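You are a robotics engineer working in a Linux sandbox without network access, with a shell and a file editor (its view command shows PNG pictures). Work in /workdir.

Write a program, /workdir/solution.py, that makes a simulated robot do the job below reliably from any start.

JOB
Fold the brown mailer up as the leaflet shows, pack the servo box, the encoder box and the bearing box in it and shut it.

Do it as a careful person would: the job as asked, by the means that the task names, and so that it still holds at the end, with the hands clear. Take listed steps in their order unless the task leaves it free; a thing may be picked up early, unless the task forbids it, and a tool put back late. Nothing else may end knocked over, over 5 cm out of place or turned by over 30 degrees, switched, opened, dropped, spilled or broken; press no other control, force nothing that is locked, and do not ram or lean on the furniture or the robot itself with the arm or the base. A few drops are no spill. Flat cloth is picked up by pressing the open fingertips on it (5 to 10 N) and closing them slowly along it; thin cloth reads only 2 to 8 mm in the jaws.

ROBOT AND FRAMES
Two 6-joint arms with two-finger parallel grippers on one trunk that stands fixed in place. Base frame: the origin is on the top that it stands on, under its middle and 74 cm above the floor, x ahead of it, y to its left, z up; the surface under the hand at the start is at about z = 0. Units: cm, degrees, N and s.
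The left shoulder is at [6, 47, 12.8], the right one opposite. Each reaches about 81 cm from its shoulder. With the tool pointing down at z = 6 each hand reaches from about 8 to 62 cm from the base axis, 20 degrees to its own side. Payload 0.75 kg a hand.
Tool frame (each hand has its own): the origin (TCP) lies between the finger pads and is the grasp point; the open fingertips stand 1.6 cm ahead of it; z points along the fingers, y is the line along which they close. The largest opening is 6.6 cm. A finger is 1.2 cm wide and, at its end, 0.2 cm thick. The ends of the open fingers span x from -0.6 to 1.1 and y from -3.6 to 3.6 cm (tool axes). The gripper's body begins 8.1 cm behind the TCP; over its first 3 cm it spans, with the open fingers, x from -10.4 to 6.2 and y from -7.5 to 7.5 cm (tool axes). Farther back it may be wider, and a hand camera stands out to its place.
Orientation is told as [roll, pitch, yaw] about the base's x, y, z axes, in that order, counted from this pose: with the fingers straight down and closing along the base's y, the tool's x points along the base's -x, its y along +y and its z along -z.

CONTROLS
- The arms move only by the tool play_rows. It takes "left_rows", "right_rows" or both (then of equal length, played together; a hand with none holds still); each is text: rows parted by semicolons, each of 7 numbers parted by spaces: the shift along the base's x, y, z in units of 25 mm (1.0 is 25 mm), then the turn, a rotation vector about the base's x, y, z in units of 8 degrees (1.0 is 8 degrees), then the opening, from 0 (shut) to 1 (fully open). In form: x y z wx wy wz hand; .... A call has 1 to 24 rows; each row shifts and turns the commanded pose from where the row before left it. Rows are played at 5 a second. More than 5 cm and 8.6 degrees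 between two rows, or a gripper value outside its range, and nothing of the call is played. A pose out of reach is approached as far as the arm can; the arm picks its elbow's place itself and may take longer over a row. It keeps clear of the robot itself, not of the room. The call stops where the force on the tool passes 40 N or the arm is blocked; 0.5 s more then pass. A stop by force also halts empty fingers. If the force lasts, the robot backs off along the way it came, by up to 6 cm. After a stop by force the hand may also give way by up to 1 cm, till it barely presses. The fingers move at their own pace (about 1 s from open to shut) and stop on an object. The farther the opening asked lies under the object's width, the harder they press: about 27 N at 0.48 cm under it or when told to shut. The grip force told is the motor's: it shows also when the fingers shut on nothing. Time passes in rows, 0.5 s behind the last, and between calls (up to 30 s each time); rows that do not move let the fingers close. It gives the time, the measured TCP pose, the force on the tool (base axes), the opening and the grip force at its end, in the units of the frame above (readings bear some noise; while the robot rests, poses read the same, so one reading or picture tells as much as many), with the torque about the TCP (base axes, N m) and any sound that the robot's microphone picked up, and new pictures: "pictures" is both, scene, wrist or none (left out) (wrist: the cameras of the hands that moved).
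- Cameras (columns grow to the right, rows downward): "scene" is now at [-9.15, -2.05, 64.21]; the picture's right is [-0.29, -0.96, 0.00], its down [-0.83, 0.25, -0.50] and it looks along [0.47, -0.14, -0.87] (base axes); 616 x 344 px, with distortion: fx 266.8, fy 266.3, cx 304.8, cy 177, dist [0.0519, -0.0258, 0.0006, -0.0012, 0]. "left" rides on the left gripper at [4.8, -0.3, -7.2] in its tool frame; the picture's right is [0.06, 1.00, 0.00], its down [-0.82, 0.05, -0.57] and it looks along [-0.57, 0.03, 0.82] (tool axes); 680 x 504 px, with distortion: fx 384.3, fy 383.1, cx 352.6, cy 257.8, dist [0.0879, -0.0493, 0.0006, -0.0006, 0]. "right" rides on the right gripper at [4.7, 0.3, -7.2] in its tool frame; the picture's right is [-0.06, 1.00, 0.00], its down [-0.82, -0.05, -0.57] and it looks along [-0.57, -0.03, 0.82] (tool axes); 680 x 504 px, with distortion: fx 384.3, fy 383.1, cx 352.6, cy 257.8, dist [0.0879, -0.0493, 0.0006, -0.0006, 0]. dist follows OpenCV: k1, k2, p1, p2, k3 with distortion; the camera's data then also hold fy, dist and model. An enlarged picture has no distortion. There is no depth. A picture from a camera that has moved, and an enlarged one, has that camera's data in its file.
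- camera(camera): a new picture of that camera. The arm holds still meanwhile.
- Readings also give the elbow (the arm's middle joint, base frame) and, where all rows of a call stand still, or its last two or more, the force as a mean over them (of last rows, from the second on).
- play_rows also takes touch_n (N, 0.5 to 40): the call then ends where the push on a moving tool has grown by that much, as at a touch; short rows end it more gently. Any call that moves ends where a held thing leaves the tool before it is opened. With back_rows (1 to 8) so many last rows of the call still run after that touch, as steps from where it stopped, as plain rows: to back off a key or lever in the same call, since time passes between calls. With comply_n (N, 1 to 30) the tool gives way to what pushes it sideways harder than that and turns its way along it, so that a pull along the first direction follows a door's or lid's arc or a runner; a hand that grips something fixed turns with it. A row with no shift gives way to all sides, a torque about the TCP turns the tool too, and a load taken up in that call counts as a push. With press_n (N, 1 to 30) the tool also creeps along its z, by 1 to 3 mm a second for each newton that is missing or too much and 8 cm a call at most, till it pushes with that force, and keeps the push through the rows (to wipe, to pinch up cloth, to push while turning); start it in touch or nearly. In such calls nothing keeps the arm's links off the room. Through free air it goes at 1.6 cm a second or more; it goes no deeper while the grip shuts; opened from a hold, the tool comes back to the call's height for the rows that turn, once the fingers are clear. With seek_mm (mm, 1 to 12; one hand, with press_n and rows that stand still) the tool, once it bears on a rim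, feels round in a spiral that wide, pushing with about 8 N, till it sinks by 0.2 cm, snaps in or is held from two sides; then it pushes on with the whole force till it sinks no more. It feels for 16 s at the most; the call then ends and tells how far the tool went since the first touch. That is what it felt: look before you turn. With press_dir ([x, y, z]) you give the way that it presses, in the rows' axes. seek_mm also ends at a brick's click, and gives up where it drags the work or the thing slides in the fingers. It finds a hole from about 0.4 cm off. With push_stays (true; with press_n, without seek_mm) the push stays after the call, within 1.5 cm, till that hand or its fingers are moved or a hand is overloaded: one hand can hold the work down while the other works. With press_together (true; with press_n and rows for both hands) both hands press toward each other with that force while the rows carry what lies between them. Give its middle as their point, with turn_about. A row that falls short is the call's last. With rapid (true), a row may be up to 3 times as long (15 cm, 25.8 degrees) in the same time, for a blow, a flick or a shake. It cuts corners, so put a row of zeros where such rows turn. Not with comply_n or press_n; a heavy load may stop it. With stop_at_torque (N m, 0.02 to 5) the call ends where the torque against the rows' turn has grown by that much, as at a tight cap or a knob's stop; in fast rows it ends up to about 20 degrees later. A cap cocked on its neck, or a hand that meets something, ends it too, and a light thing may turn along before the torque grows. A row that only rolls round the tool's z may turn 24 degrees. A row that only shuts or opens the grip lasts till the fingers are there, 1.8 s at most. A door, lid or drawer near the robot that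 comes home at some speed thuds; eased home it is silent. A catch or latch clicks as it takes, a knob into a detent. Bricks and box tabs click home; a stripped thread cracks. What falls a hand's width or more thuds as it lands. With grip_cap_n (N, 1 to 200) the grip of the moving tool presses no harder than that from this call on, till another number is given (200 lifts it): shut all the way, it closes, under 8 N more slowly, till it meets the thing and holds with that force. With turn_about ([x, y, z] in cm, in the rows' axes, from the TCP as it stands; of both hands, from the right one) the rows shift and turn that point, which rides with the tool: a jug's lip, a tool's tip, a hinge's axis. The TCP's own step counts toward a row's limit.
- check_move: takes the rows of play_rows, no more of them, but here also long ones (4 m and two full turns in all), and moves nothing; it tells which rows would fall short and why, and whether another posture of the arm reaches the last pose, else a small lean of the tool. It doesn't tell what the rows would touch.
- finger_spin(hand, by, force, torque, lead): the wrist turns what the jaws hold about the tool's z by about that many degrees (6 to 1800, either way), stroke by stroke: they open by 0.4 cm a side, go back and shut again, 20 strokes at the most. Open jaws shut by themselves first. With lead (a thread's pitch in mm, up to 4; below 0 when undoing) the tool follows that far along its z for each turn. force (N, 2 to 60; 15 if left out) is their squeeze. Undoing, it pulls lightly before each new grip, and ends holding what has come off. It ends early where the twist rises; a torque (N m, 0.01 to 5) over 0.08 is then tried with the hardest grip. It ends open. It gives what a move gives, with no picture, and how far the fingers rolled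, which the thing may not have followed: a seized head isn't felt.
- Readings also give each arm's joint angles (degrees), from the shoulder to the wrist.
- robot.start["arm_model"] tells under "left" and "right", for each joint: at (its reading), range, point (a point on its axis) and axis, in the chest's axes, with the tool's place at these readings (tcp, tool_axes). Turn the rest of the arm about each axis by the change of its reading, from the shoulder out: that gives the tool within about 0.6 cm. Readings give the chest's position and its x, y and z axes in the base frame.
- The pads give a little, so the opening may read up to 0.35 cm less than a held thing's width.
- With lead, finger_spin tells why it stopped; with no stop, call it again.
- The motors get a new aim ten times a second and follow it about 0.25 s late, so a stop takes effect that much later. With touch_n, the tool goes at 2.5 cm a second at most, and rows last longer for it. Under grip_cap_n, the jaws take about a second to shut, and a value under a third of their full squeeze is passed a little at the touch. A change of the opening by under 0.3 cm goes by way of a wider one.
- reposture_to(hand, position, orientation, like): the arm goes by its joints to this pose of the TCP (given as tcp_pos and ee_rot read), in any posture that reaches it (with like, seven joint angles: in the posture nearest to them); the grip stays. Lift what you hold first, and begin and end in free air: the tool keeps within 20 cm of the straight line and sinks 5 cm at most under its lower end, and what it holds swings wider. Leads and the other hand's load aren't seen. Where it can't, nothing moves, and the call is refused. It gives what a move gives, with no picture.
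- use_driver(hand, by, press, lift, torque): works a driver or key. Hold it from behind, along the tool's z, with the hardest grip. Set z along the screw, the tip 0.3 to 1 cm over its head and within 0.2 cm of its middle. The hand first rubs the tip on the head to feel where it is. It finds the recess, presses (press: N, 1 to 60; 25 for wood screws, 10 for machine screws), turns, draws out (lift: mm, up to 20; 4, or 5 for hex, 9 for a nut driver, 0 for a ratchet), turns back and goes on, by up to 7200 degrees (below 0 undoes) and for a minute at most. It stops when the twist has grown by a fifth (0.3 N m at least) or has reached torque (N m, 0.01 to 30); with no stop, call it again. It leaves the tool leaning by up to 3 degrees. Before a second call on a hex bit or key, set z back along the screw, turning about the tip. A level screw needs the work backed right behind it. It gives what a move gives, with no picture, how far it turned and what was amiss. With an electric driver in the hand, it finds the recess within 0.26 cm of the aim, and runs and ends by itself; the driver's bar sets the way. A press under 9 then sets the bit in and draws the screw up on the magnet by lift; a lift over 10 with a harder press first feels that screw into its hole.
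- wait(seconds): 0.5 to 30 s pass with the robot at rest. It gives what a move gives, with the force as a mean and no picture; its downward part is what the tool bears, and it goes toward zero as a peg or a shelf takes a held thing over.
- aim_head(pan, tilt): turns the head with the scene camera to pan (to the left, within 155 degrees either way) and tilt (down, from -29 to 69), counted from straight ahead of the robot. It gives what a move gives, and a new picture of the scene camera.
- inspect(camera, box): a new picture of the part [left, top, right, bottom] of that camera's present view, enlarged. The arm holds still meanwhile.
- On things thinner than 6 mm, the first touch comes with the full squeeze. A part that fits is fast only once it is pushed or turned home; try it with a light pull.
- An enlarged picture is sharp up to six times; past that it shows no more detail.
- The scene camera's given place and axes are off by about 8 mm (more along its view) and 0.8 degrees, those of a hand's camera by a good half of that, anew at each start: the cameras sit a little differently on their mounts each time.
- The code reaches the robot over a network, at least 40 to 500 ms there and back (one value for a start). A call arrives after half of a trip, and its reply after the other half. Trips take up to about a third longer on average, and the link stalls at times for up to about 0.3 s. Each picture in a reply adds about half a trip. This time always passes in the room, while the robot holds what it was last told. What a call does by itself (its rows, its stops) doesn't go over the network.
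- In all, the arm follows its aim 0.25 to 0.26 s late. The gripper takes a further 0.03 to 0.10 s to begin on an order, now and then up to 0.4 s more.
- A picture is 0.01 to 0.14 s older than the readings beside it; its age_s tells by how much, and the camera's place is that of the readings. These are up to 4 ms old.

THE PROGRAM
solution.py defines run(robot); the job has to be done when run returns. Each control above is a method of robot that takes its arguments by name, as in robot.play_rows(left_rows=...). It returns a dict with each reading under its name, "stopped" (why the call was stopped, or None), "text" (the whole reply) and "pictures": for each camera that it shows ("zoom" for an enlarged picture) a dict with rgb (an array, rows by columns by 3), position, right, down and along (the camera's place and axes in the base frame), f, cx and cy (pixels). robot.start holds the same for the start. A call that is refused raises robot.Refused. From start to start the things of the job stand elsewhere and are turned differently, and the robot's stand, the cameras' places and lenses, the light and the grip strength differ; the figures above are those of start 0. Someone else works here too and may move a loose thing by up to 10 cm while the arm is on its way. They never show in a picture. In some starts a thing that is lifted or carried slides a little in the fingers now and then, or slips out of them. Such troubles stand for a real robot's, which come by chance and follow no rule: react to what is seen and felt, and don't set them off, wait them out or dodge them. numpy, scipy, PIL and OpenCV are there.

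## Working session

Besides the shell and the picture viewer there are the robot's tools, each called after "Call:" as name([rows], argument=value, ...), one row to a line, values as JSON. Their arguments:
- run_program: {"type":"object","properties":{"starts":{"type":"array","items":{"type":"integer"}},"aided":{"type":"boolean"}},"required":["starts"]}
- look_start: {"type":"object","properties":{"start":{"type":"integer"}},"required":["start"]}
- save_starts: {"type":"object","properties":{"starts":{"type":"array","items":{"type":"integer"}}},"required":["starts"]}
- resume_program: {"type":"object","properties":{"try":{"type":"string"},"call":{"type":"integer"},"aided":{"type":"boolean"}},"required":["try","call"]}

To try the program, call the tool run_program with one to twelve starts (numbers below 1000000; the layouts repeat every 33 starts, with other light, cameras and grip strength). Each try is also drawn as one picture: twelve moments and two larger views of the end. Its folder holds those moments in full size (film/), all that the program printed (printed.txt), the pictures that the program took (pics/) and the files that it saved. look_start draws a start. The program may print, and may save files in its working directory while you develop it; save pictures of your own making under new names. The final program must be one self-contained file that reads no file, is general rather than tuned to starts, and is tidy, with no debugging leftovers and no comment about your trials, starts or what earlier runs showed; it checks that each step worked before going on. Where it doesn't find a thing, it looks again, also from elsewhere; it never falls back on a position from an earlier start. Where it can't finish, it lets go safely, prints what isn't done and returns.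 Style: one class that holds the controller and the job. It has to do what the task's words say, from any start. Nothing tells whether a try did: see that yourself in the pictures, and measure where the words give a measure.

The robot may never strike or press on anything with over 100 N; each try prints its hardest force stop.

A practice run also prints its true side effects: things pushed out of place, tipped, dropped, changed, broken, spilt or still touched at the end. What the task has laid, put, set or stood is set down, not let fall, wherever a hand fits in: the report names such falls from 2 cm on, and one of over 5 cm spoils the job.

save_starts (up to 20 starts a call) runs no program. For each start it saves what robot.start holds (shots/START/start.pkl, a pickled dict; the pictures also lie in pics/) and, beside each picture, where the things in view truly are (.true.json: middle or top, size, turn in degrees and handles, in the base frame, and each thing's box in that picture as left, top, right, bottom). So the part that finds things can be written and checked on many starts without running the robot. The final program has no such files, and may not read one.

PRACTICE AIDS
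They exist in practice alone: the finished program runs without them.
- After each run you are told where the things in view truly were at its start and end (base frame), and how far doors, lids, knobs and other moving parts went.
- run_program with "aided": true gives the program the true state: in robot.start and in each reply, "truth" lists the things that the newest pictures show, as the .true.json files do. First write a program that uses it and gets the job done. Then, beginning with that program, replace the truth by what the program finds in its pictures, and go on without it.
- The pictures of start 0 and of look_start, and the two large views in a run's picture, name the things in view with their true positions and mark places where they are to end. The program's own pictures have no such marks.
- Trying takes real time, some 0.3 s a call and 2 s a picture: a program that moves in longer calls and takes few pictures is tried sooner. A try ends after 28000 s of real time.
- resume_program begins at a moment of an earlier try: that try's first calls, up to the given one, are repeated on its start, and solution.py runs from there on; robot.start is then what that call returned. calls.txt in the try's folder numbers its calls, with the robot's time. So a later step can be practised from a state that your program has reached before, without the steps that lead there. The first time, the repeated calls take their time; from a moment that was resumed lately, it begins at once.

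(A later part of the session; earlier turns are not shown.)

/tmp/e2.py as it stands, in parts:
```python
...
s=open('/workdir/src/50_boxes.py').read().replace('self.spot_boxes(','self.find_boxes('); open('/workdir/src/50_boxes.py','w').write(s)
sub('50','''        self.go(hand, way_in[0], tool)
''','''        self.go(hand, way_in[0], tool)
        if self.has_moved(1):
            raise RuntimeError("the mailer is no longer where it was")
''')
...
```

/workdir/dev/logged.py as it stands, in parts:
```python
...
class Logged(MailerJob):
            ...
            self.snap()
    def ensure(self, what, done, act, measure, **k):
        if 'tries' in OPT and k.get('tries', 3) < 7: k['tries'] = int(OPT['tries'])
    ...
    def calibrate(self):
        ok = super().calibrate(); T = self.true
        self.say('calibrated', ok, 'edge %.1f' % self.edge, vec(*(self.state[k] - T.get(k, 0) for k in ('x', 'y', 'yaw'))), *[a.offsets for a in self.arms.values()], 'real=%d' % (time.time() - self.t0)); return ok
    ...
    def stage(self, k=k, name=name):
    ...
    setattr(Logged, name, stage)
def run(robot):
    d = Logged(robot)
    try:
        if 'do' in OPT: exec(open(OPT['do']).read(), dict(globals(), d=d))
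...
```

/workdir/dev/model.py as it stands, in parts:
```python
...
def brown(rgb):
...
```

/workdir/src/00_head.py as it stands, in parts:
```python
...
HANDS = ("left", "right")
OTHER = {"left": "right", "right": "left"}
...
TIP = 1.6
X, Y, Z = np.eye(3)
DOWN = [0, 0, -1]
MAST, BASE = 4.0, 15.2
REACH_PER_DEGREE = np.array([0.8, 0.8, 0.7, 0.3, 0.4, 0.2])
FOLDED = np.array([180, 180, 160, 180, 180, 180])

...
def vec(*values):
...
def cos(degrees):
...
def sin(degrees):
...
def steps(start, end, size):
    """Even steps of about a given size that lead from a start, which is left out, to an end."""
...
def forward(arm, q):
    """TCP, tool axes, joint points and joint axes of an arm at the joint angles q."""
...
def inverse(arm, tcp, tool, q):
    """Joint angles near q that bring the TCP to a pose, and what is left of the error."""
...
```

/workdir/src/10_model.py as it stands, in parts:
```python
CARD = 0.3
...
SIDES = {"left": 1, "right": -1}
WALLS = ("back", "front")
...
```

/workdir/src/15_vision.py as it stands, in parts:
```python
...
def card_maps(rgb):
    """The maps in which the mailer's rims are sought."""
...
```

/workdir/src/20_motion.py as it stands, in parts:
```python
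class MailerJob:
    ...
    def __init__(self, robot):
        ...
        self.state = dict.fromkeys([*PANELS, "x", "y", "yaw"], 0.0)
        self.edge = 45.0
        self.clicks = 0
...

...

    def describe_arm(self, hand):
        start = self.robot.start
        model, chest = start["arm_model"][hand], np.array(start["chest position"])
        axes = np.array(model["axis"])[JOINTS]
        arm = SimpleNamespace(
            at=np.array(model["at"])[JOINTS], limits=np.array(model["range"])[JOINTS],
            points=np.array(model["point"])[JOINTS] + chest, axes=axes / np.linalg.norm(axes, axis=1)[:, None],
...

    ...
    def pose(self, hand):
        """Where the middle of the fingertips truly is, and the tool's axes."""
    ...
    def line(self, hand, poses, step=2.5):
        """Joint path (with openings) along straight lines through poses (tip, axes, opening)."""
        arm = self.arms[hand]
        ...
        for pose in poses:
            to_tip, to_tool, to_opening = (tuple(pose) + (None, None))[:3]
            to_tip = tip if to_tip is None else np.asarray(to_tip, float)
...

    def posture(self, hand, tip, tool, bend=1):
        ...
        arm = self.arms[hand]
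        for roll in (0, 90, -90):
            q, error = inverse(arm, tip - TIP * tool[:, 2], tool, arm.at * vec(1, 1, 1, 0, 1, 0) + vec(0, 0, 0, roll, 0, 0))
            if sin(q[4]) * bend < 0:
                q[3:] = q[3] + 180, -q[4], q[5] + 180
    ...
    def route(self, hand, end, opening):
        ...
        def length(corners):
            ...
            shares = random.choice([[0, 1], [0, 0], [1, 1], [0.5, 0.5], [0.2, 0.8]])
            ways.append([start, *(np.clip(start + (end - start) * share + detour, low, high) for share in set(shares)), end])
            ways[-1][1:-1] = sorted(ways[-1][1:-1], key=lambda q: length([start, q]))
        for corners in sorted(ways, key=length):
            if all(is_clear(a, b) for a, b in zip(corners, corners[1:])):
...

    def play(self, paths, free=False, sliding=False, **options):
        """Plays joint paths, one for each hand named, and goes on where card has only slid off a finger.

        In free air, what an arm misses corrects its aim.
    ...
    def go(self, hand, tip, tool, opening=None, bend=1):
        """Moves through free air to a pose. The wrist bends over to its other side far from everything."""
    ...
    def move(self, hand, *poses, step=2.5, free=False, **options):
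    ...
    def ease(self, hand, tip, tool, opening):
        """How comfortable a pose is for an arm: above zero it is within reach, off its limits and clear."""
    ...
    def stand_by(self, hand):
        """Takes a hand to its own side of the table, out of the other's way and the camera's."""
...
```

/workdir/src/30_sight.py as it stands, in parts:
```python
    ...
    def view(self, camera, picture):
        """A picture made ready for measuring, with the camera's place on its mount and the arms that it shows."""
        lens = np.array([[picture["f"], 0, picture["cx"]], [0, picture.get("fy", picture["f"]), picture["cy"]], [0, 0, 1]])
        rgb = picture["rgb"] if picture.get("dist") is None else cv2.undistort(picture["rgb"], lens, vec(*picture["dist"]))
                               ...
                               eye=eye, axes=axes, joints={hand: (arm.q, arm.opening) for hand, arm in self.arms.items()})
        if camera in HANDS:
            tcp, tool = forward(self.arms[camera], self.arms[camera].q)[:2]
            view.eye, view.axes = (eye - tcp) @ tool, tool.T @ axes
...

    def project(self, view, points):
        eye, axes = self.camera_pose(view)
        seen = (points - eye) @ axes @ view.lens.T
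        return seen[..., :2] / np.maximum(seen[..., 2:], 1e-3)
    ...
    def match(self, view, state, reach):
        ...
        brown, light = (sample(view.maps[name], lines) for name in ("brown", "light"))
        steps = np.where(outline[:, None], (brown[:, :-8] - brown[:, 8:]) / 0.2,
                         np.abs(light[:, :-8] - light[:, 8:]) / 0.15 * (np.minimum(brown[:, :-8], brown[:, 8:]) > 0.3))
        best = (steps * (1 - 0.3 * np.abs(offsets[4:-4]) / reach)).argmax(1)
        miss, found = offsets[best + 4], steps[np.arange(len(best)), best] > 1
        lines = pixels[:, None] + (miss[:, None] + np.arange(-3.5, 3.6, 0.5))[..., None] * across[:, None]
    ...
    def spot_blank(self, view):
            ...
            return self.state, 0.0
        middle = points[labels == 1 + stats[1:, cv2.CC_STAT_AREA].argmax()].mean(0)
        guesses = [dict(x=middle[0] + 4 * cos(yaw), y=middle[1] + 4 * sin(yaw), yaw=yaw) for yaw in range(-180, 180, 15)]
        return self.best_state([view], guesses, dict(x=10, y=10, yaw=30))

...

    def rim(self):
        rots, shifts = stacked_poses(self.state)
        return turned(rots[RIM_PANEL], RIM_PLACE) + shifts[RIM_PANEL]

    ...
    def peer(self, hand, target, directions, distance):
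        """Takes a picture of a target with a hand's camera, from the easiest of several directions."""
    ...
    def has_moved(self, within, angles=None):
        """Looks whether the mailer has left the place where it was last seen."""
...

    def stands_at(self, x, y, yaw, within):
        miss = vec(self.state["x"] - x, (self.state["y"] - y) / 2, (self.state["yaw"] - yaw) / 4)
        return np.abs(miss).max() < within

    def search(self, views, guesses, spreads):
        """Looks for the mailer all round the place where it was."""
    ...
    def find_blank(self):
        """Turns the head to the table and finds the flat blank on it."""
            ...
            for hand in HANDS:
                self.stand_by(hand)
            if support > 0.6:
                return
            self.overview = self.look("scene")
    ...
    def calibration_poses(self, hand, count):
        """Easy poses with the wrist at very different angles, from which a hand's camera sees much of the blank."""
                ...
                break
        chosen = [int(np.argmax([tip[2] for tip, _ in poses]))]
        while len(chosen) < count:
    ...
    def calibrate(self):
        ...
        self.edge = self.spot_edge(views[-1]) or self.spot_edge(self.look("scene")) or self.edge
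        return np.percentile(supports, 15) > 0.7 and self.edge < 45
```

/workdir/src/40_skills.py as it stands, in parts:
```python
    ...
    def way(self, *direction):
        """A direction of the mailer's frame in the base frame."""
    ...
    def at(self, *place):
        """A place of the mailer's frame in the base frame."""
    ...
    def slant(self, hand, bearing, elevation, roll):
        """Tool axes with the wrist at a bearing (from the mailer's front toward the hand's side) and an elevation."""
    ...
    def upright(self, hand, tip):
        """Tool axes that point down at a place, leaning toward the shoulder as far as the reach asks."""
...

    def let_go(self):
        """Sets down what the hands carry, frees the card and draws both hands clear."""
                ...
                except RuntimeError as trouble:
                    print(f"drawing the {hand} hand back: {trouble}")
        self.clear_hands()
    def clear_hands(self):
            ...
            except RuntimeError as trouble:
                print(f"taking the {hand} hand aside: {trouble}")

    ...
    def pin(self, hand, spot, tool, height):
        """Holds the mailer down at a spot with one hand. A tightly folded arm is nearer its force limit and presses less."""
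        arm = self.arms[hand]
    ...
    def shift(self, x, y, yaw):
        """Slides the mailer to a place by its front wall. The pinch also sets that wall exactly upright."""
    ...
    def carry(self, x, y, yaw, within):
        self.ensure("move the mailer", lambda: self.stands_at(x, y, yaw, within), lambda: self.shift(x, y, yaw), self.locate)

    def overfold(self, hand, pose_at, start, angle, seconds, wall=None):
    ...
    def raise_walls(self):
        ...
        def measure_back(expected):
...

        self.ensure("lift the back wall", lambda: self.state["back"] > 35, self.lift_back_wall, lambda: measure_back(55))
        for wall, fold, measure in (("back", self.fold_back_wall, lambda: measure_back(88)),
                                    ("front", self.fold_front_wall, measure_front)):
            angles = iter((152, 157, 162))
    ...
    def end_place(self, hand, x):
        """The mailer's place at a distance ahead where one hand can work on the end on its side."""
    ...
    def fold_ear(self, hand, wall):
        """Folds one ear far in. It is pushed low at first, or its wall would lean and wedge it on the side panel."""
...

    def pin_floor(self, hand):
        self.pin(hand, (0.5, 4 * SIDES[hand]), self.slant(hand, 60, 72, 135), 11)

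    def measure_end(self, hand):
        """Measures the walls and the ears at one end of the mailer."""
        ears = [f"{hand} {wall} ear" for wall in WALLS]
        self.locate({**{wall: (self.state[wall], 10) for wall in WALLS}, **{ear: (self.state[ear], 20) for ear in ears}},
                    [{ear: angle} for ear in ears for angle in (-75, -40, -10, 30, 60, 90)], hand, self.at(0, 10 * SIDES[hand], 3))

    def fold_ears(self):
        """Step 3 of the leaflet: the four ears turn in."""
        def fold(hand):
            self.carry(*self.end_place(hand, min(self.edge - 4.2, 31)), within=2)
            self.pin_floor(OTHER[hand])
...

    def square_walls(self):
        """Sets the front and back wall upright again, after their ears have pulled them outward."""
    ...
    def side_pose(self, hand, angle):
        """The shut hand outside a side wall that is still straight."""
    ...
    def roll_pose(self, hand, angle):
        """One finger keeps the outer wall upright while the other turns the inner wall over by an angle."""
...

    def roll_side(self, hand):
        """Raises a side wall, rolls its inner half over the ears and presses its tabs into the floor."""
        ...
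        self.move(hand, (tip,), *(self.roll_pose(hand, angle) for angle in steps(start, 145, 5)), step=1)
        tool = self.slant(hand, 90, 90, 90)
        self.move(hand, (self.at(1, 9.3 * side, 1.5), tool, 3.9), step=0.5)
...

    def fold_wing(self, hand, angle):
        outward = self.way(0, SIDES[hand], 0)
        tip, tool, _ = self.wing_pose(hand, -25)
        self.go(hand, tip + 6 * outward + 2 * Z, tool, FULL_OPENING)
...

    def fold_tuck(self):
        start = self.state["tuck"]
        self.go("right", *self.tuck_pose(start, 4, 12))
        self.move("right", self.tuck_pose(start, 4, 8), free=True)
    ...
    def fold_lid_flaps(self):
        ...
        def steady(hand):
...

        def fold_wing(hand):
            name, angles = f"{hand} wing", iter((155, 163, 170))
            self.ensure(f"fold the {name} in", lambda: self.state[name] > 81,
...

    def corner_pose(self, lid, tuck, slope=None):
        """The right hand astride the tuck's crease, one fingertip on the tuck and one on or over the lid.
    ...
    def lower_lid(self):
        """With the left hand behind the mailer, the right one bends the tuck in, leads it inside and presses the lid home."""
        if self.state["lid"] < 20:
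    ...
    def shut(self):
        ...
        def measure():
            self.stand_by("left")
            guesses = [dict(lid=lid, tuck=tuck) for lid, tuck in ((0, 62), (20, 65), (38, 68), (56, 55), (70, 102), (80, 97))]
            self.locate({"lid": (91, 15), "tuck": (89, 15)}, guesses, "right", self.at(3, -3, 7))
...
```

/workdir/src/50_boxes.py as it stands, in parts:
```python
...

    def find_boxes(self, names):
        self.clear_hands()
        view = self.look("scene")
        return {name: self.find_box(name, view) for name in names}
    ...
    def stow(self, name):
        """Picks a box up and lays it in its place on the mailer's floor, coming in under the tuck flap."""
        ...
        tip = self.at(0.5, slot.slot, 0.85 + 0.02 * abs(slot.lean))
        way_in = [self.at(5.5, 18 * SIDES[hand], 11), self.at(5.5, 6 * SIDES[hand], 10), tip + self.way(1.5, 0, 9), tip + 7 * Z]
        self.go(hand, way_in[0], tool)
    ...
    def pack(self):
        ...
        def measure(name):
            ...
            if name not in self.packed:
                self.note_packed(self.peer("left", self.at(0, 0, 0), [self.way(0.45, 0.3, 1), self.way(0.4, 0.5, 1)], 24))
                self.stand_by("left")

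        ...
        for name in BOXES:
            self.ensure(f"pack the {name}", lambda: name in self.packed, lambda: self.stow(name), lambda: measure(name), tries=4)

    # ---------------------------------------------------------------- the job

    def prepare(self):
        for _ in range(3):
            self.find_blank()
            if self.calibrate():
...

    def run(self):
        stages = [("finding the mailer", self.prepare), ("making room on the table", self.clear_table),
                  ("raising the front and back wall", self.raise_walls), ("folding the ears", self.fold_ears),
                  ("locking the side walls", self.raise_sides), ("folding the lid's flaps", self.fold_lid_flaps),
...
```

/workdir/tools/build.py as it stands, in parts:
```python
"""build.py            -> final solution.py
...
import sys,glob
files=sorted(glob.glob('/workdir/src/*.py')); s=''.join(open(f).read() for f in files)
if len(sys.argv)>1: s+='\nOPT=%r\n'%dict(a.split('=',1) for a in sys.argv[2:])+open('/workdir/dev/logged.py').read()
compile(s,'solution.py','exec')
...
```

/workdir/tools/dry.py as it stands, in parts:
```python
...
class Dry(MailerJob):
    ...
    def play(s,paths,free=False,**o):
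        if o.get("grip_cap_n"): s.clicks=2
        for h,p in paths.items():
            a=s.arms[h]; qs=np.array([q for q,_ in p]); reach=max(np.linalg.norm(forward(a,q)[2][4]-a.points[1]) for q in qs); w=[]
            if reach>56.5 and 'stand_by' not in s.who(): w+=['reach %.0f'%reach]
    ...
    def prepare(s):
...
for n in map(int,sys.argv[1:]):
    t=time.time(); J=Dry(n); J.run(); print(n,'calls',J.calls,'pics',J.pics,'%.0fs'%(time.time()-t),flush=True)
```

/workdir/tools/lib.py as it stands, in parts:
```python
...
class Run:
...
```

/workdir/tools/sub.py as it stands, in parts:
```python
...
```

```bash
cd /workdir && cat > /tmp/e5.py <<'EOF'
exec(open('/workdir/tools/sub.py').read())
sub('/workdir/tools/dry.py','''        if o.get("grip_cap_n"): s.clicks=2
''','''        if o.get("grip_cap_n"): s.clicks=2
        s.sum=getattr(s,'sum',0)+sum(np.abs(q).sum()+op for p in paths.values() for q,op in p)+free+len(repr(o))
''')
sub('/workdir/tools/dry.py',"'pics',J.pics,","'pics',J.pics,'sum %.3f'%J.sum,")
EOF
python3 /tmp/e5.py; python3 tools/dry.py 0 11 15 | grep "calls\|draw"; grep -n ",)" src/*.py | cut -c1-175
```

```text
0 calls 442 pics 86 sum 917351.370 17s
   11 draw_out
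11 calls 445 pics 85 sum 947517.819 18s
   15 draw_out
15 calls 452 pics 87 sum 946870.204 16s
src/20_motion.py:260:            self.move(hand, *[(None,)] * 6, press_n=1, press_dir=DOWN)
src/20_motion.py:262:            self.move(hand, (self.pose(hand)[0] + 1.5 * Z,), step=0.5, free=True)
src/20_motion.py:265:            path = self.line(hand, [(tip - distance * tool[:, 2],)], 1.5)
src/20_motion.py:267:            path = self.line(hand, [(tip + distance / 2 * Z,)], 1.5)
src/40_skills.py:70:            self.move(hand, (place + 1.5 * Z,), free=True)
src/40_skills.py:71:            self.move(hand, (place + 0.6 * Z,), step=0.5, free=True)
src/40_skills.py:73:        for push, count in ((6, 4), (3 + force / 2, 3), (force, 4)) if force > 6 else ((force, 12),):
src/40_skills.py:77:                paths[hand] = self.line(hand, [(tip + inward * n,) for n in np.linspace(reached, push, count + 1)[1:]])
src/40_skills.py:133:        self.move("right", (above,), free=True)
src/40_skills.py:134:        self.move("right", (grip,), step=1)
src/40_skills.py:145:        self.move("right", (grip + 6 * Z,), (grip + self.way(2, 0, 8),), step=1.5)
src/40_skills.py:202:        self.move("right", (place + Z,), free=True)
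src/40_skills.py:206:            self.move("right", (vec(*place[:2], depth),), step=0.3)
src/40_skills.py:212:        self.move("right", (place + Z,), step=0.4)
src/40_skills.py:213:        self.move("right", (place + 4 * Z,), free=True)
src/40_skills.py:221:        self.move("left", (tip + self.way(0, 12, 1.5),), (tip + self.way(-6, 16, 8),), free=True)
src/40_skills.py:240:        self.move("left", (tip + self.way(-3, 10, 0.5),), free=True)
src/40_skills.py:241:        self.move("left", (tip + self.way(-2, 5, 0.5),), (tip,), step=1.5)
src/40_skills.py:244:        self.move("left", (tip + self.way(-2.5, 3, 0),), (tip + self.way(-4, 10, 0),), (tip + self.way(-3, 16, 3),), free=True)
src/40_skills.py:258:            self.move("right", (self.at(15.8, 8.5, 0),), (self.at(15.3, 8.5, -2.8),), free=True)
src/40_skills.py:259:            self.move("right", (self.at(12.6, 8.5, -2.5),), (self.at(12.3, 8.5, 0),), step=0.5)
src/40_skills.py:303:        self.move(hand, (tip + 4 * outward + Z,), (tip + 3 * outward,), free=True)
src/40_skills.py:304:        self.move(hand, (tip,), step=1)
src/40_skills.py:307:        self.move(hand, (tip + self.way(0, 4 * side, 2),), (tip + self.way(0, 8 * side, 8),), free=True)
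src/40_skills.py:338:            self.move("right", (self.at(-10.5, -14, 5),), (self.at(-10.5, -9.3, 5),), free=True)
src/40_skills.py:339:            self.move("right", (self.at(-6.9, -9.3, 5),), step=0.5)
src/40_skills.py:341:            self.move("right", (self.at(-10, -9.3, 5),), step=0.3)
src/40_skills.py:342:            self.move("right", (self.at(-10, -14, 5),), (self.at(-10, -19, 7),), free=True)
src/40_skills.py:375:                self.move(hand, (self.at(9, 27 * side, 0),), (self.at(8.3, 26.5 * side, -2.6),), free=True)
src/40_skills.py:376:                self.move(hand, (self.at(5.3, 24.3 * side, -2.6),), (self.at(5.2, 24.2 * side, 0),), step=0.6)
src/40_skills.py:383:        self.move(hand, (tip,), *(self.roll_pose(hand, angle) for angle in steps(start, 145, 5)), step=1)
src/40_skills.py:389:        self.move(hand, (self.at(1.5, 10.5 * side, 7),), (self.at(2.5, 10.5 * side, 10),), free=True)
src/40_skills.py:397:            self.move(hand, *[(self.at(1, 10.5 * side, 2.4),)] * 3, step=0.5, grip_cap_n=2)
src/40_skills.py:398:            self.move(hand, *[(None,)] * 2, (self.at(1, 10.5 * side, 0.1),), (None,), step=0.2, grip_cap_n=4)
src/40_skills.py:454:        self.move(hand, (tip + 3 * outward,), free=True)
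src/40_skills.py:455:        self.move(hand, (tip,), *(self.wing_pose(hand, a) for a in steps(-25, angle, 10)), step=1)
src/40_skills.py:459:        self.move(hand, (tip + 4 * outward,), (tip + 8 * outward + 3 * Z,), free=True)
src/40_skills.py:522:        self.move("left", (stop + self.way(-2, 3, 0),), (stop + self.way(-1.2, 0, 0),), free=True)
src/40_skills.py:523:        self.move("left", (stop,), step=0.4)
src/40_skills.py:534:        self.move("right", (tip + 2 * Z,), free=True)
src/40_skills.py:541:        self.move("right", (self.goal("right")[0] + 3 * Z,), step=0.3)
src/40_skills.py:544:        self.move("left", (stop + self.way(-2, 3, 0),), (stop + self.way(-3.5, 12, 3),), free=True)
src/50_boxes.py:45:        slide = [(self.goal(hand)[0] + share * shift,) for share in eased(24)]
src/50_boxes.py:74:        self.move(hand, (tip,), step=0.7)
src/50_boxes.py:81:        self.move(hand, (tip + 4.5 * Z,), step=1.5, free=True)
src/50_boxes.py:90:        self.move(hand, (tip + 1.2 * Z,), step=1.2)
src/50_boxes.py:91:        self.move(hand, (tip,), step=0.4)
src/50_boxes.py:137:        self.pick(hand, name, box, (16,))
```

```bash
cd /workdir && cat > /tmp/e6.py <<'EOF'
exec(open('/workdir/tools/sub.py').read())
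import ast,re
# one-element tuples in moves become bare places
for f in ('20_motion','40_skills','50_boxes'):
    p='/workdir/src/%s.py'%f; out=[]
    for line in open(p):
        if ',)' in line and re.search(r'self\.(move|line)\(|slide = ',line):
            while ',)' in line:
                j=line.index(',)'); depth=0; i=j
                while True:
                    i-=1
                    if line[i]==')': depth+=1
                    if line[i]=='(':
                        if depth==0: break
                        depth-=1
                inner=line[i+1:j]
                line=line[:i]+('STAY' if inner=='None' else inner)+line[j+2:]
        out.append(line)
    open(p,'w').write(''.join(out))
sub('00','DOWN = [0, 0, -1]\n','DOWN = [0, 0, -1]\nSTAY = (None, None, None)\n')
sub('20','''        """Joint path (with openings) along straight lines through poses (tip, axes, opening)."""''',
'''        """Joint path, with openings, along straight lines through poses.

        A pose is a place for the fingertips, or a tuple (place, axes, opening). What it leaves out stays as it is.
        """''')
sub('20','(tuple(pose) + (None, None))[:3]','((pose if isinstance(pose, tuple) else (pose,)) + STAY)[:3]')
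sub('20','''        for roll in (0, 90, -90):
            q, error = inverse(arm, tip - TIP * tool[:, 2], tool, arm.at * vec(1, 1, 1, 0, 1, 0) + vec(0, 0, 0, roll, 0, 0))
''','''        for roll in (0, 90, -90):
            q, error = inverse(arm, tip - TIP * tool[:, 2], tool, vec(*arm.at[:3], roll, arm.at[4], 0))
''')
sub('20','''            ways.append([start, *(np.clip(start + (end - start) * share + detour, low, high) for share in set(shares)), end])
            ways[-1][1:-1] = sorted(ways[-1][1:-1], key=lambda q: length([start, q]))
''','''            vias = [np.clip(start + (end - start) * share + detour, low, high) for share in set(shares)]
            ways.append([start, *sorted(vias, key=lambda q: length([start, q])), end])
''')
sub('20','''    def describe_arm(self, hand):
''','''    def describe_arm(self, hand):
        """An arm's geometry, and what the controller keeps track of for it.

        Its joints read q, are meant to be at goal, and are told to go to aim; offsets are their readings' errors.
        """
''')
sub('20','''**options):
        self.play({hand: self.line''','''**options):
        """Moves a hand along straight lines through poses, by a step at most in each row."""
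        self.play({hand: self.line''')
cut('30','''        lens = np.array([[picture["f"]''','''        if camera in HANDS:
            tcp, tool = forward(self.arms[camera]''','''        rgb, focal = picture["rgb"], picture["f"]
        lens = np.array([[focal, 0, picture["cx"]], [0, picture.get("fy", focal), picture["cy"]], [0, 0, 1]])
        if picture.get("dist") is not None:
            rgb = cv2.undistort(rgb, lens, vec(*picture["dist"]))
        eye, axes = vec(*picture["position"]), np.column_stack([picture[key] for key in ("right", "down", "along")])
        joints = {hand: (arm.q, arm.opening) for hand, arm in self.arms.items()}
        view = SimpleNamespace(camera=camera, lens=lens, size=vec(*rgb.shape[1::-1]), rgb=rgb, maps=card_maps(rgb),
                               eye=eye, axes=axes, joints=joints)
''')
sub('30','''    def project(self, view, points):
''','''    def project(self, view, points):
        """The pixels at which points show in a view."""
''')
sub('30','''    def rim(self):
''','''    def rim(self):
        """Points along the rims of the mailer as it stands now."""
''')
sub('30','''    def stands_at(self, x, y, yaw, within):
''','''    def stands_at(self, x, y, yaw, within):
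        """Whether the mailer is near a place. Its distance from the table's edge counts most."""
''')
sub('30','''        middle = points[labels == 1 + stats[1:, cv2.CC_STAT_AREA].argmax()].mean(0)
        guesses = [dict(x=middle[0] + 4 * cos(yaw), y=middle[1] + 4 * sin(yaw), yaw=yaw) for yaw in range(-180, 180, 15)]
''','''        x, y, _ = points[labels == 1 + stats[1:, cv2.CC_STAT_AREA].argmax()].mean(0)
        guesses = [dict(x=x + 4 * cos(yaw), y=y + 4 * sin(yaw), yaw=yaw) for yaw in range(-180, 180, 15)]
''')
s=open('/workdir/src/30_sight.py').read().replace('        steps = np.where(outline[:, None], (brown[:, :-8] - brown[:, 8:]) / 0.2,\n','        jumps = np.where(outline[:, None], (brown[:, :-8] - brown[:, 8:]) / 0.2,\n').replace('best = (steps * (1','best = (jumps * (1').replace('steps[np.arange(len(best)), best]','jumps[np.arange(len(best)), best]'); open('/workdir/src/30_sight.py','w').write(s)
sub('40','''Holds the mailer down at a spot with one hand. A tightly folded arm is nearer its force limit and presses less.''','''Holds the mailer down at a spot. A tightly folded arm is nearer its force limit, so it presses less.''')
sub('40','''        self.ensure("move the mailer", lambda: self.stands_at(x, y, yaw, within), lambda: self.shift(x, y, yaw), self.locate)
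''','''        """Brings the mailer, once its walls are up, to a place."""
        self.ensure("move the mailer", lambda: self.stands_at(x, y, yaw, within), lambda: self.shift(x, y, yaw),
                    self.locate)
''')
sub('40','''        self.ensure("lift the back wall", lambda: self.state["back"] > 35, self.lift_back_wall, lambda: measure_back(55))
''','''        self.ensure("lift the back wall", lambda: self.state["back"] > 35, self.lift_back_wall,
                    lambda: measure_back(55))
''')
sub('40','''    def pin_floor(self, hand):
''','''    def pin_floor(self, hand):
        """Holds the mailer down by its floor, between the standing walls."""
''')
cut('40','''        self.locate({**{wall: (self.state[wall], 10)''','''    def fold_ears''','''        angles = {name: (self.state[name], 10 if name in WALLS else 20) for name in (*WALLS, *ears)}
        guesses = [{ear: angle} for ear in ears for angle in (-75, -40, -10, 30, 60, 90)]
        self.locate(angles, guesses, hand, self.at(0, 10 * SIDES[hand], 3))

''')
cut('40','''        def fold(hand):
            self.carry(*self.end_place(hand, min(''','''    def square_walls''','''        def left_out(hand):
            return [wall for wall in WALLS if self.state[f"{hand} {wall} ear"] < 65]

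        def fold(hand):
            self.carry(*self.end_place(hand, min(self.edge - 4.2, 31)), within=2)
            self.pin_floor(OTHER[hand])
            self.measure_end(hand)
            for wall in left_out(hand):
                self.fold_ear(hand, wall)

        for hand in HANDS:
            self.ensure(f"fold the {hand} ears in", lambda: not left_out(hand), lambda: fold(hand),
                        lambda: self.measure_end(hand))

''')
cut('40','''    def roll_side(self, hand):''','''        tool = self.slant(hand, 90, 90, 90)''','''    def hook_side(self, hand):
        """Hooks a side panel from below where it overhangs the table, and raises it."""
        side, start = SIDES[hand], self.state[f"{hand} outer"] - 15
        if start < 15:
            start = 0
            self.go(hand, self.at(9, 27 * side, 8), self.side_pose(hand, 0)[1], 0)
            self.move(hand, self.at(9, 27 * side, 0), self.at(8.3, 26.5 * side, -2.6), free=True)
            self.move(hand, self.at(5.3, 24.3 * side, -2.6), self.at(5.2, 24.2 * side, 0), step=0.6)
        else:
            self.go(hand, *self.side_pose(hand, start))
        self.move(hand, *(self.side_pose(hand, angle) for angle in steps(start, 80, 5)), step=1.2)

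    def roll_side(self, hand):
        """Raises a side wall, rolls its inner half over the ears and presses its tabs into the floor."""
        side, other, self.clicks = SIDES[hand], OTHER[hand], 0
        self.carry(*self.end_place(hand, self.edge - 4.2), within=0.8)
        self.pin(other, (1, -4.2 * side), self.slant(other, 60, 80, 150), 12)
        rolled = self.state[f"{hand} top"] + self.state[f"{hand} inner"]
        start = min(rolled - 40, 90) if rolled > 50 else 0
        tip, tool, opening = self.roll_pose(hand, start)
        if start:
            self.go(hand, tip + self.way(0, 9 * side, 1), tool, opening)
        else:
            self.hook_side(hand)
            self.move(hand, (tip + self.way(0, 1.5 * side, 0), tool, opening), STAY, step=1)
        self.move(hand, tip, *(self.roll_pose(hand, angle) for angle in steps(start, 145, 5)), step=1)
''')
sub('40','''self.at(1, 10.5 * side, 2.4)] * 3, step=0.5, grip_cap_n=2)
            self.move(hand, *[STAY] * 2, self''','''self.at(1, 10.5 * side, 2.4)] * 3, step=0.5, grip_cap_n=2)
            self.move(hand, STAY, STAY, self''')
sub('40','''self.move(hand, *[self.at(1, 10.5 * side, 2.4)] * 3, step=0.5''','''self.move(hand, self.at(1, 10.5 * side, 2.4), STAY, STAY, step=0.5''')
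sub('40','''    def fold_wing(self, hand, angle):
''','''    def fold_wing(self, hand, angle):
        """Folds one of the lid's wings in to an angle and holds it there."""
''')
sub('40','''    def fold_tuck(self):
''','''    def fold_tuck(self):
        """Pinches the tuck flap and bends it past square, which leaves it springy enough to hold the lid."""
''')
cut('40','''        def fold_wing(hand):
''','''    def corner_pose''','''        def measure_wing(hand):
            name = f"{hand} wing"
            guesses = [{name: angle} for angle in (0, 40, 70, 85, 105)]
            self.locate({name: (93, 15), "lid": (0, 3)}, guesses, hand, self.at(-2, 9 * SIDES[hand], 14))

        def measure_tuck():
            self.locate({"tuck": (60, 20), "lid": (0, 3)}, [dict(tuck=angle) for angle in (0, 30, 80)])

        def turn_wing_in(hand):
            angles = iter((155, 163, 170))
            self.ensure(f"fold the {hand} wing in", lambda: self.state[f"{hand} wing"] > 81,
                        lambda: (steady(hand), self.fold_wing(hand, next(angles))), lambda: measure_wing(hand))

        turn_wing_in("left")
        self.ensure("fold the tuck flap", lambda: self.state["tuck"] > 45,
                    lambda: (steady("right"), self.fold_tuck()), measure_tuck)
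        turn_wing_in("right")

''')
sub('40','''With the left hand behind the mailer, the right one bends the tuck in, leads it inside and presses the lid home.''','''While the left hand backs the mailer, the right one leads the tuck inside and presses the lid home.''')
cut('40','''            guesses = [dict(lid=lid, tuck=tuck) for lid''',None,'''            ajar = ((0, 62), (20, 65), (38, 68), (56, 55), (70, 102), (80, 97))
            guesses = [dict(lid=lid, tuck=tuck) for lid, tuck in ajar]
            self.locate({"lid": (91, 15), "tuck": (89, 15)}, guesses, "right", self.at(3, -3, 7))

        self.ensure("shut the lid", lambda: self.state["lid"] > 85.5 and self.state["tuck"] > 80, self.lower_lid,
                    measure)
''')
cut('50','''        way_in = [self.at(5.5''','''        self.stand_by(hand)

    def note_packed''','''        beside, over_rim = self.at(5.5, 18 * SIDES[hand], 11), self.at(5.5, 6 * SIDES[hand], 10)
        under_tuck, above = tip + self.way(1.5, 0, 9), tip + 7 * Z
        self.go(hand, beside, tool)
        if self.has_moved(1):
            raise RuntimeError("the mailer is no longer where it was")
        self.move(hand, over_rim, under_tuck, above, free=True)
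        self.set_down(hand, tip, 0.8)
        self.move(hand, above, under_tuck, step=1.5)
        self.note_packed(self.look(hand))
        self.move(hand, over_rim, beside, free=True)
''')
sub('50','''                self.note_packed(self.peer("left", self.at(0, 0, 0), [self.way(0.45, 0.3, 1), self.way(0.4, 0.5, 1)], 24))
''','''                ways = [self.way(0.45, 0.3, 1), self.way(0.4, 0.5, 1)]
                self.note_packed(self.peer("left", self.at(0, 0, 0), ways, 24))
''')
sub('50','''lambda: self.stow(name), lambda: measure(name), tries=4)''','''lambda: self.stow(name),
                        lambda: measure(name), tries=4)''')
sub('50','''    def find_boxes(self, names):
''','''    def find_boxes(self, names):
        """Finds small boxes by their names, with the hands out of the camera's way."""
''')
sub('50','''    def prepare(self):
''','''    def prepare(self):
        """Finds the blank and the table's edge, and brings the cameras and the arms to agree."""
''')
sub('50','''    def run(self):
''','''    def run(self):
        """Does the job stage by stage. Where a stage cannot be done, it lets go and tells what is left."""
''')
sub('90','''def run(robot):
''','''def run(robot):
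    """Does the whole job with a robot."""
''')
EOF
python3 /tmp/e6.py && python3 tools/build.py && awk 'length>120{print FILENAME":"FNR": "length": "$0}' src/*.py; python3 tools/dry.py 0 11 15 | grep "calls\|draw"; grep -n ",)" src/*.py | cut -c1-175; grep -n "zip(" src/50*.py
```

```text
0 calls 442 pics 86 sum 917351.370 15s
   11 draw_out
11 calls 445 pics 85 sum 947517.819 16s
   15 draw_out
15 calls 452 pics 87 sum 946870.204 15s
src/20_motion.py:86:            to_tip, to_tool, to_opening = ((pose if isinstance(pose, tuple) else (pose,)) + STAY)[:3]
src/40_skills.py:73:        for push, count in ((6, 4), (3 + force / 2, 3), (force, 4)) if force > 6 else ((force, 12),):
src/50_boxes.py:138:        self.pick(hand, name, box, (16,))
```

```bash
cd /workdir && diff old/src5/40_skills.py src/40_skills.py | grep "^>" | cut -c1-130 | head -120; diff old/src5/50_boxes.py src/50_boxes.py | grep "^>" | cut -c1-130; tail -28 solution.py
```

```text
>             self.move(hand, place + 1.5 * Z, free=True)
>             self.move(hand, place + 0.6 * Z, step=0.5, free=True)
>                 paths[hand] = self.line(hand, [tip + inward * n for n in np.linspace(reached, push, count + 1)[1:]])
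>         """Holds the mailer down at a spot. A tightly folded arm is nearer its force limit, so it presses less."""
>         self.move("right", above, free=True)
>         self.move("right", grip, step=1)
>         self.move("right", grip + 6 * Z, grip + self.way(2, 0, 8), step=1.5)
>         """Brings the mailer, once its walls are up, to a place."""
>         self.ensure("move the mailer", lambda: self.stands_at(x, y, yaw, within), lambda: self.shift(x, y, yaw),
>                     self.locate)
>         self.move("right", place + Z, free=True)
>             self.move("right", vec(*place[:2], depth), step=0.3)
>         self.move("right", place + Z, step=0.4)
>         self.move("right", place + 4 * Z, free=True)
>         self.move("left", tip + self.way(0, 12, 1.5), tip + self.way(-6, 16, 8), free=True)
>         self.move("left", tip + self.way(-3, 10, 0.5), free=True)
>         self.move("left", tip + self.way(-2, 5, 0.5), tip, step=1.5)
>         self.move("left", tip + self.way(-2.5, 3, 0), tip + self.way(-4, 10, 0), tip + self.way(-3, 16, 3), free=True)
>             self.move("right", self.at(15.8, 8.5, 0), self.at(15.3, 8.5, -2.8), free=True)
>             self.move("right", self.at(12.6, 8.5, -2.5), self.at(12.3, 8.5, 0), step=0.5)
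>         self.ensure("lift the back wall", lambda: self.state["back"] > 35, self.lift_back_wall,
>                     lambda: measure_back(55))
>         """Folds one ear far in. It is pushed low at first, or its wall would lean and wedge it on the side panel."""
>         bearings = (55, 65, 70, 85, 100) if wall == "front" else (92, 92, 90, 82, 62)
>             height = np.interp(angle, (0, 70), (1.6, 3))
>             tool = self.slant(hand, np.interp(angle, (-60, -20, 20, 90, 150), bearings), 40, 90)
>             return on_panel(state, name, ahead * (WALL_X + height), side * (EAR_Y + 5), -0.7), tool, 0
>         self.move(hand, tip + 4 * outward + Z, tip + 3 * outward, free=True)
>         self.move(hand, tip, step=1)
>         self.move(hand, tip + self.way(0, 4 * side, 2), tip + self.way(0, 8 * side, 8), free=True)
>         """Holds the mailer down by its floor, between the standing walls."""
>         angles = {name: (self.state[name], 10 if name in WALLS else 20) for name in (*WALLS, *ears)}
>         guesses = [{ear: angle} for ear in ears for angle in (-75, -40, -10, 30, 60, 90)]
>         self.locate(angles, guesses, hand, self.at(0, 10 * SIDES[hand], 3))
>         def left_out(hand):
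>             return [wall for wall in WALLS if self.state[f"{hand} {wall} ear"] < 65]
> 
>             for wall in left_out(hand):
>                 self.fold_ear(hand, wall)
>             self.ensure(f"fold the {hand} ears in", lambda: not left_out(hand), lambda: fold(hand),
>                         lambda: self.measure_end(hand))
>             self.move("right", self.at(-10.5, -14, 5), self.at(-10.5, -9.3, 5), free=True)
>             self.move("right", self.at(-6.9, -9.3, 5), step=0.5)
>             self.move("right", self.at(-10, -9.3, 5), step=0.3)
>             self.move("right", self.at(-10, -14, 5), self.at(-10, -19, 7), free=True)
>     def hook_side(self, hand):
>         """Hooks a side panel from below where it overhangs the table, and raises it."""
>         side, start = SIDES[hand], self.state[f"{hand} outer"] - 15
>         if start < 15:
>             start = 0
>             self.go(hand, self.at(9, 27 * side, 8), self.side_pose(hand, 0)[1], 0)
>             self.move(hand, self.at(9, 27 * side, 0), self.at(8.3, 26.5 * side, -2.6), free=True)
>             self.move(hand, self.at(5.3, 24.3 * side, -2.6), self.at(5.2, 24.2 * side, 0), step=0.6)
>         else:
>             self.go(hand, *self.side_pose(hand, start))
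>         self.move(hand, *(self.side_pose(hand, angle) for angle in steps(start, 80, 5)), step=1.2)
> 
>         rolled = self.state[f"{hand} top"] + self.state[f"{hand} inner"]
>         start = min(rolled - 40, 90) if rolled > 50 else 0
>         tip, tool, opening = self.roll_pose(hand, start)
>         if start:
>             self.hook_side(hand)
>             self.move(hand, (tip + self.way(0, 1.5 * side, 0), tool, opening), STAY, step=1)
>         self.move(hand, tip, *(self.roll_pose(hand, angle) for angle in steps(start, 145, 5)), step=1)
>         self.move(hand, self.at(1.5, 10.5 * side, 7), self.at(2.5, 10.5 * side, 10), free=True)
>             self.move(hand, self.at(1, 10.5 * side, 2.4), STAY, STAY, step=0.5, grip_cap_n=2)
>             self.move(hand, STAY, STAY, self.at(1, 10.5 * side, 0.1), STAY, step=0.2, grip_cap_n=4)
>         """Folds one of the lid's wings in to an angle and holds it there."""
>         self.move(hand, tip + 3 * outward, free=True)
>         self.move(hand, tip, *(self.wing_pose(hand, a) for a in steps(-25, angle, 10)), step=1)
>         self.move(hand, tip + 4 * outward, tip + 8 * outward + 3 * Z, free=True)
>         """Pinches the tuck flap and bends it past square, which leaves it springy enough to hold the lid."""
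>         def measure_wing(hand):
>             name = f"{hand} wing"
>             guesses = [{name: angle} for angle in (0, 40, 70, 85, 105)]
>             self.locate({name: (93, 15), "lid": (0, 3)}, guesses, hand, self.at(-2, 9 * SIDES[hand], 14))
> 
>         def measure_tuck():
>             self.locate({"tuck": (60, 20), "lid": (0, 3)}, [dict(tuck=angle) for angle in (0, 30, 80)])
> 
>         def turn_wing_in(hand):
>             angles = iter((155, 163, 170))
>             self.ensure(f"fold the {hand} wing in", lambda: self.state[f"{hand} wing"] > 81,
>                         lambda: (steady(hand), self.fold_wing(hand, next(angles))), lambda: measure_wing(hand))
> 
>         turn_wing_in("left")
>         self.ensure("fold the tuck flap", lambda: self.state["tuck"] > 45,
>                     lambda: (steady("right"), self.fold_tuck()), measure_tuck)
>         turn_wing_in("right")
>         """While the left hand backs the mailer, the right one leads the tuck inside and presses the lid home."""
>         self.move("left", stop + self.way(-2, 3, 0), stop + self.way(-1.2, 0, 0), free=True)
>         self.move("left", stop, step=0.4)
>         self.move("right", tip + 2 * Z, free=True)
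>         self.move("right", self.goal("right")[0] + 3 * Z, step=0.3)
>         self.move("left", stop + self.way(-2, 3, 0), stop + self.way(-3.5, 12, 3), free=True)
>             ajar = ((0, 62), (20, 65), (38, 68), (56, 55), (70, 102), (80, 97))
>             guesses = [dict(lid=lid, tuck=tuck) for lid, tuck in ajar]
>         self.ensure("shut the lid", lambda: self.state["lid"] > 85.5 and self.state["tuck"] > 80, self.lower_lid,
>                     measure)
>         """Finds small boxes by their names, with the hands out of the camera's way."""
>         slide = [self.goal(hand)[0] + share * shift for share in eased(24)]
>         self.move(hand, tip, step=0.7)
>         self.move(hand, tip + 4.5 * Z, step=1.5, free=True)
>         self.move(hand, tip + 1.2 * Z, step=1.2)
>         self.move(hand, tip, step=0.4)
>         beside, over_rim = self.at(5.5, 18 * SIDES[hand], 11), self.at(5.5, 6 * SIDES[hand], 10)
>         under_tuck, above = tip + self.way(1.5, 0, 9), tip + 7 * Z
>         self.go(hand, beside, tool)
>         self.move(hand, over_rim, under_tuck, above, free=True)
>         self.move(hand, above, under_tuck, step=1.5)
>         self.move(hand, over_rim, beside, free=True)
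>                 ways = [self.way(0.45, 0.3, 1), self.way(0.4, 0.5, 1)]
>                 self.note_packed(self.peer("left", self.at(0, 0, 0), ways, 24))
>             self.ensure(f"pack the {name}", lambda: name in self.packed, lambda: self.stow(name),
>                         lambda: measure(name), tries=4)
>         """Finds the blank and the table's edge, and brings the cameras and the arms to agree."""
>         """Does the job stage by stage. Where a stage cannot be done, it lets go and tells what is left."""
    def prepare(self):
        """Finds the blank and the table's edge, and brings the cameras and the arms to agree."""
        for _ in range(3):
            self.find_blank()
            if self.calibrate():
                return
        raise RuntimeError("the cameras do not agree on where the blank lies")

    def run(self):
        """Does the job stage by stage. Where a stage cannot be done, it lets go and tells what is left."""
        stages = [("finding the mailer", self.prepare), ("making room on the table", self.clear_table),
                  ("raising the front and back wall", self.raise_walls), ("folding the ears", self.fold_ears),
                  ("locking the side walls", self.raise_sides), ("folding the lid's flaps", self.fold_lid_flaps),
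                  ("packing the boxes", self.pack), ("shutting the lid", self.shut)]
        try:
            while stages:
                stages[0][1]()
                stages.pop(0)
            self.clear_hands()
            print("The mailer is folded, packed and shut.")
        except RuntimeError as trouble:
            print(f"Stopped, {trouble}. Not done: {', '.join(name for name, _ in stages)}.")
            self.let_go()


def run(robot):
    """Does the whole job with a robot."""
    MailerJob(robot).run()
```

```bash
cd /workdir && cat > /tmp/e7.py <<'EOF'
exec(open('/workdir/tools/sub.py').read())
cut('40','''    def ensure(self, what, done''','''    def let_go(self):''','''    def attempt(self, what, step):
        """Takes a step and tells whether it went well. After a mishap the hands draw back."""
        try:
            step()
        except RuntimeError as trouble:
            print(f"Trying to {what}: {trouble}.")
            self.let_go()
            return False
        return True

    def ensure(self, what, done, act, measure, tries=3):
        """Acts and measures till something is done."""
        for _ in range(tries):
            if done():
                return
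            self.attempt(what, act)
            if not self.attempt(what, measure):
                measure()
        if not done():
            raise RuntimeError(f"could not {what}")

''')
sub('40','''print(f"drawing the {hand} hand back: {trouble}")''','''print(f"Drawing the {hand} hand back: {trouble}.")''')
sub('40','''print(f"taking the {hand} hand aside: {trouble}")''','''print(f"Taking the {hand} hand aside: {trouble}.")''')
sub('30','''        return np.percentile(supports, 15) > 0.7 and self.edge < 45
''','''        if np.percentile(supports, 15) < 0.7:
            raise RuntimeError("the cameras do not agree on where the blank lies")
        if self.edge == FAR_EDGE:
            raise RuntimeError("the table's edge is not seen")
''')
sub('20','self.edge = 45.0','self.edge = FAR_EDGE')
sub('00','MAST, BASE = 4.0, 15.2\n','MAST, BASE = 4.0, 15.2\nFAR_EDGE = 45.0\n')
cut('50','''        for _ in range(3):
            self.find_blank()''','''    def run(self):''','''        if not any(self.attempt("find the blank", lambda: (self.find_blank(), self.calibrate())) for _ in range(3)):
            raise RuntimeError("could not find the blank")

''')
sub('50','''        except RuntimeError as trouble:
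            print(f"Stopped''','''        except Exception as trouble:
            print(f"Stopped''')
sub('30','''        chosen = [int(np.argmax(''','''        if len(poses) < count:
            raise RuntimeError(f"the {hand} hand gets no good view of the blank")
        chosen = [int(np.argmax(''')
sub('/workdir/dev/logged.py','''ok = super().calibrate(); T = self.true''','''super().calibrate(); ok = True; T = self.true''')
EOF
python3 /tmp/e7.py
cat > /tmp/cp.py <<'EOF'
exec(open('/workdir/tools/lib.py').read())
import re as _r
src=open('/workdir/src/30_sight.py').read()
for x,y,yaw,edge in ((14,20,30,34),(14,-20,-30,34),(30,-18,30,39),(30,18,-30,39),(12,0,35,34),(14,20,-30,34),(14,-20,30,39),(20,26,0,39),(20,-26,0,39)):
    J=job(1,45,x=x,y=y,yaw=yaw); out=[]
    for h in HANDS:
        t=time.time()
        try: P=J.calibration_poses(h,9); out.append('%s %d distinct %.0fs'%(h,len({tuple(p[0]) for p in P}),time.time()-t))
        except RuntimeError as e: out.append(str(e))
    J.edge=edge
    for h,spot in (("left",(-1.5,12.5)),("right",(-1.5,-8.5))):
        p=J.at(*spot,CARD)+1.5*Z; out.append('%.1f'%J.ease(h,p,J.upright(h,p),0))
    print(x,y,yaw,out)
EOF
python3 /tmp/cp.py; python3 - <<'EOF'
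import json,glob
for n in range(20):
    T=json.load(open(glob.glob(f'/workdir/shots/{n}/pics/*scene.true.json')[0])); T=T if isinstance(T,list) else T['things']
    print(n,[(t['name'][:5],t['centre'][:2],t['yaw']) for t in T if t['name'].endswith(('mailer','box'))])
EOF
```

```text
14 20 30 ['left 9 distinct 1s', 'right 9 distinct 28s', '2.2', '2.0']
14 -20 -30 ['left 9 distinct 27s', 'right 9 distinct 1s', '2.1', '2.2']
30 -18 30 ['left 9 distinct 20s', 'right 9 distinct 1s', '2.1', '2.2']
30 18 -30 ['left 9 distinct 1s', 'right 9 distinct 21s', '2.2', '2.1']
12 0 35 ['left 9 distinct 2s', 'right 9 distinct 4s', '1.5', '2.2']
14 20 -30 ['left 9 distinct 1s', 'right 9 distinct 31s', '2.2', '2.1']
14 -20 30 ['left 9 distinct 33s', 'right 9 distinct 1s', '0.8', '2.2']
20 26 0 ['left 9 distinct 1s', 'right 9 distinct 49s', '1.0', '1.1']
20 -26 0 ['left 9 distinct 52s', 'right 9 distinct 1s', '2.1', '2.2']
0 [('brown', [16.5, -6.5], 65.0), ('servo', [24.3, -42.4], 20.0), ('encod', [29.3, 23.5], -157.0), ('beari', [12.9, 20.9], 94.0)]
1 [('brown', [19.6, -4.1], 90.0), ('servo', [28.1, -50.8], 49.0), ('encod', [31.8, 18.3], 112.0), ('beari', [1.8, 20.1], 39.0)]
2 [('brown', [22.1, -9.5], 90.0), ('servo', [24.8, -49.2], -103.0), ('encod', [10.1, 16.5], -176.0), ('beari', [30.8, 25.7], 0.0)]
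3 [('brown', [26.9, -11.2], 112.0), ('servo', [20.1, -45.0], -133.0), ('encod', [22.8, 25.1], -129.0), ('beari', [10.3, 32.3], -127.0)]
4 [('brown', [22.0, -3.1], 85.0), ('servo', [19.5, -35.8], -45.0), ('encod', [18.9, 27.8], 60.0), ('beari', [26.8, 29.1], -69.0)]
5 [('brown', [27.7, -6.7], 103.0), ('servo', [21.3, -42.9], 14.0), ('encod', [32.6, 23.6], -113.0), ('beari', [18.4, 30.7], 174.0)]
6 [('brown', [21.2, -9.5], 98.0), ('servo', [27.6, -53.1], -153.0), ('encod', [6.2, 29.9], -47.0), ('beari', [28.4, 28.7], 19.0)]
7 [('brown', [14.7, 15.3], 107.0), ('servo', [24.1, -34.7], 23.0), ('encod', [26.7, 40.9], -166.0), ('beari', [31.2, 25.5], 90.0)]
8 [('brown', [17.5, -5.9], 123.0), ('servo', [30.2, -42.6], -100.0), ('encod', [31.8, 28.2], -5.0), ('beari', [14.2, 22.1], 93.0)]
9 [('brown', [20.0, -5.8], 78.0), ('servo', [23.4, -52.2], 113.0), ('encod', [9.1, 20.8], 119.0), ('beari', [20.6, 28.7], 130.0)]
10 [('brown', [16.7, -12.8], 75.0), ('servo', [20.8, -47.6], 126.0), ('encod', [24.7, 35.5], 27.0), ('beari', [17.0, 21.7], -72.0)]
11 [('brown', [17.3, 0.4], 59.0), ('servo', [21.1, -35.5], 94.0), ('encod', [19.8, 27.8], -87.0), ('beari', [11.0, 34.3], -148.0)]
12 [('brown', [20.4, -1.0], 108.0), ('servo', [33.0, -41.7], -100.0), ('encod', [15.7, 33.7], 175.0), ('beari', [27.2, 25.8], -157.0)]
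13 [('brown', [16.5, -9.0], 94.0), ('servo', [21.6, -51.0], 49.0), ('encod', [24.3, 34.1], 85.0), ('beari', [16.9, 25.1], 107.0)]
14 [('brown', [19.3, -6.4], 83.0), ('servo', [24.8, -43.6], -92.0), ('encod', [24.1, 33.7], -10.0), ('beari', [34.9, 18.8], -24.0)]
15 [('brown', [22.5, -2.3], 123.0), ('servo', [5.5, -31.3], -37.0), ('encod', [23.6, 26.5], 69.0), ('beari', [1.9, 24.3], -77.0)]
16 [('brown', [20.8, -14.1], 105.0), ('servo', [22.9, -50.8], 110.0), ('encod', [33.4, 31.6], -3.0), ('beari', [8.8, 31.3], 82.0)]
17 [('brown', [23.9, -3.4], 91.0), ('servo', [27.7, -38.9], 1.0), ('encod', [18.7, 30.0], 54.0), ('beari', [6.1, 19.1], -124.0)]
18 [('brown', [21.1, -5.9], 108.0), ('servo', [21.4, -45.8], -12.0), ('encod', [22.3, 29.8], 150.0), ('beari', [3.5, 23.1], -82.0)]
19 [('brown', [28.1, -13.4], 82.0), ('servo', [20.9, -46.4], -125.0), ('encod', [31.9, 26.4], 67.0), ('beari', [10.1, 20.5], 117.0)]
```

```bash
cd /workdir && cat > /tmp/inj.py <<'EOF'
import sys,io,contextlib,copy
starts=sys.argv[1:]; sys.argv=sys.argv[:1]
exec(open('/workdir/tools/dry.py').read())
class Inj(Dry):
    inner=False
    def play(s,paths,free=False,**o):
        if not s.inner and 'stand_by' not in s.who():
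            K=copy.copy(s); K.inner=True; K.arms=copy.deepcopy(s.arms); K.state=dict(s.state); K.boxes=dict(s.boxes)
            for h,p in paths.items():
                a=K.arms[h]; q,op=p[len(p)//2]; a.q=a.goal=q; a.asked=op
            for a in K.arms.values(): a.pin=None
            buf=io.StringIO()
            with contextlib.redirect_stdout(buf): K.let_go()
            far=[h for h in HANDS if np.linalg.norm(K.pose(h)[0]-vec(28,42*SIDES[h],21))>3]
            msg=[l for l in buf.getvalue().splitlines() if l.startswith(('Draw','Tak'))]
            if msg or far: print('INJ',s.n,s.calls,list(paths),s.who(),'FAR' if far else '',far,msg[0][:90] if msg else '',flush=True)
        return super().play(paths,free,**o)
for n in map(int,starts):
    J=Inj(n); J.run()
EOF
(python3 /tmp/inj.py 11 > /tmp/inj11.txt 2>&1 &) ; timeout 560 python3 /tmp/inj.py 1 > /tmp/inj1.txt 2>&1; grep -h "INJ\|Stopp\|folded, p\|Error" /tmp/inj1.txt /tmp/inj11.txt | cut -c1-200
```

```text
INJ 1 370 ['right'] ['set_down', 'set_down']  [] Drawing the right hand back: the right hand finds no free way.
INJ 1 385 ['left'] ['set_down', 'set_down'] FAR ['left'] Drawing the left hand back: the left hand finds no free way.
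INJ 1 400 ['left'] ['set_down', 'set_down'] FAR ['left'] Drawing the left hand back: the left hand finds no free way.
The mailer is folded, packed and shut.
INJ 11 386 ['right'] ['set_down', 'set_down'] FAR ['right'] Drawing the right hand back: the right hand finds no free way.
INJ 11 401 ['left'] ['set_down', 'set_down'] FAR ['left'] Drawing the left hand back: the left hand finds no free way.
INJ 11 416 ['left'] ['set_down', 'set_down'] FAR ['left'] Drawing the left hand back: the left hand finds no free way.
The mailer is folded, packed and shut.
```

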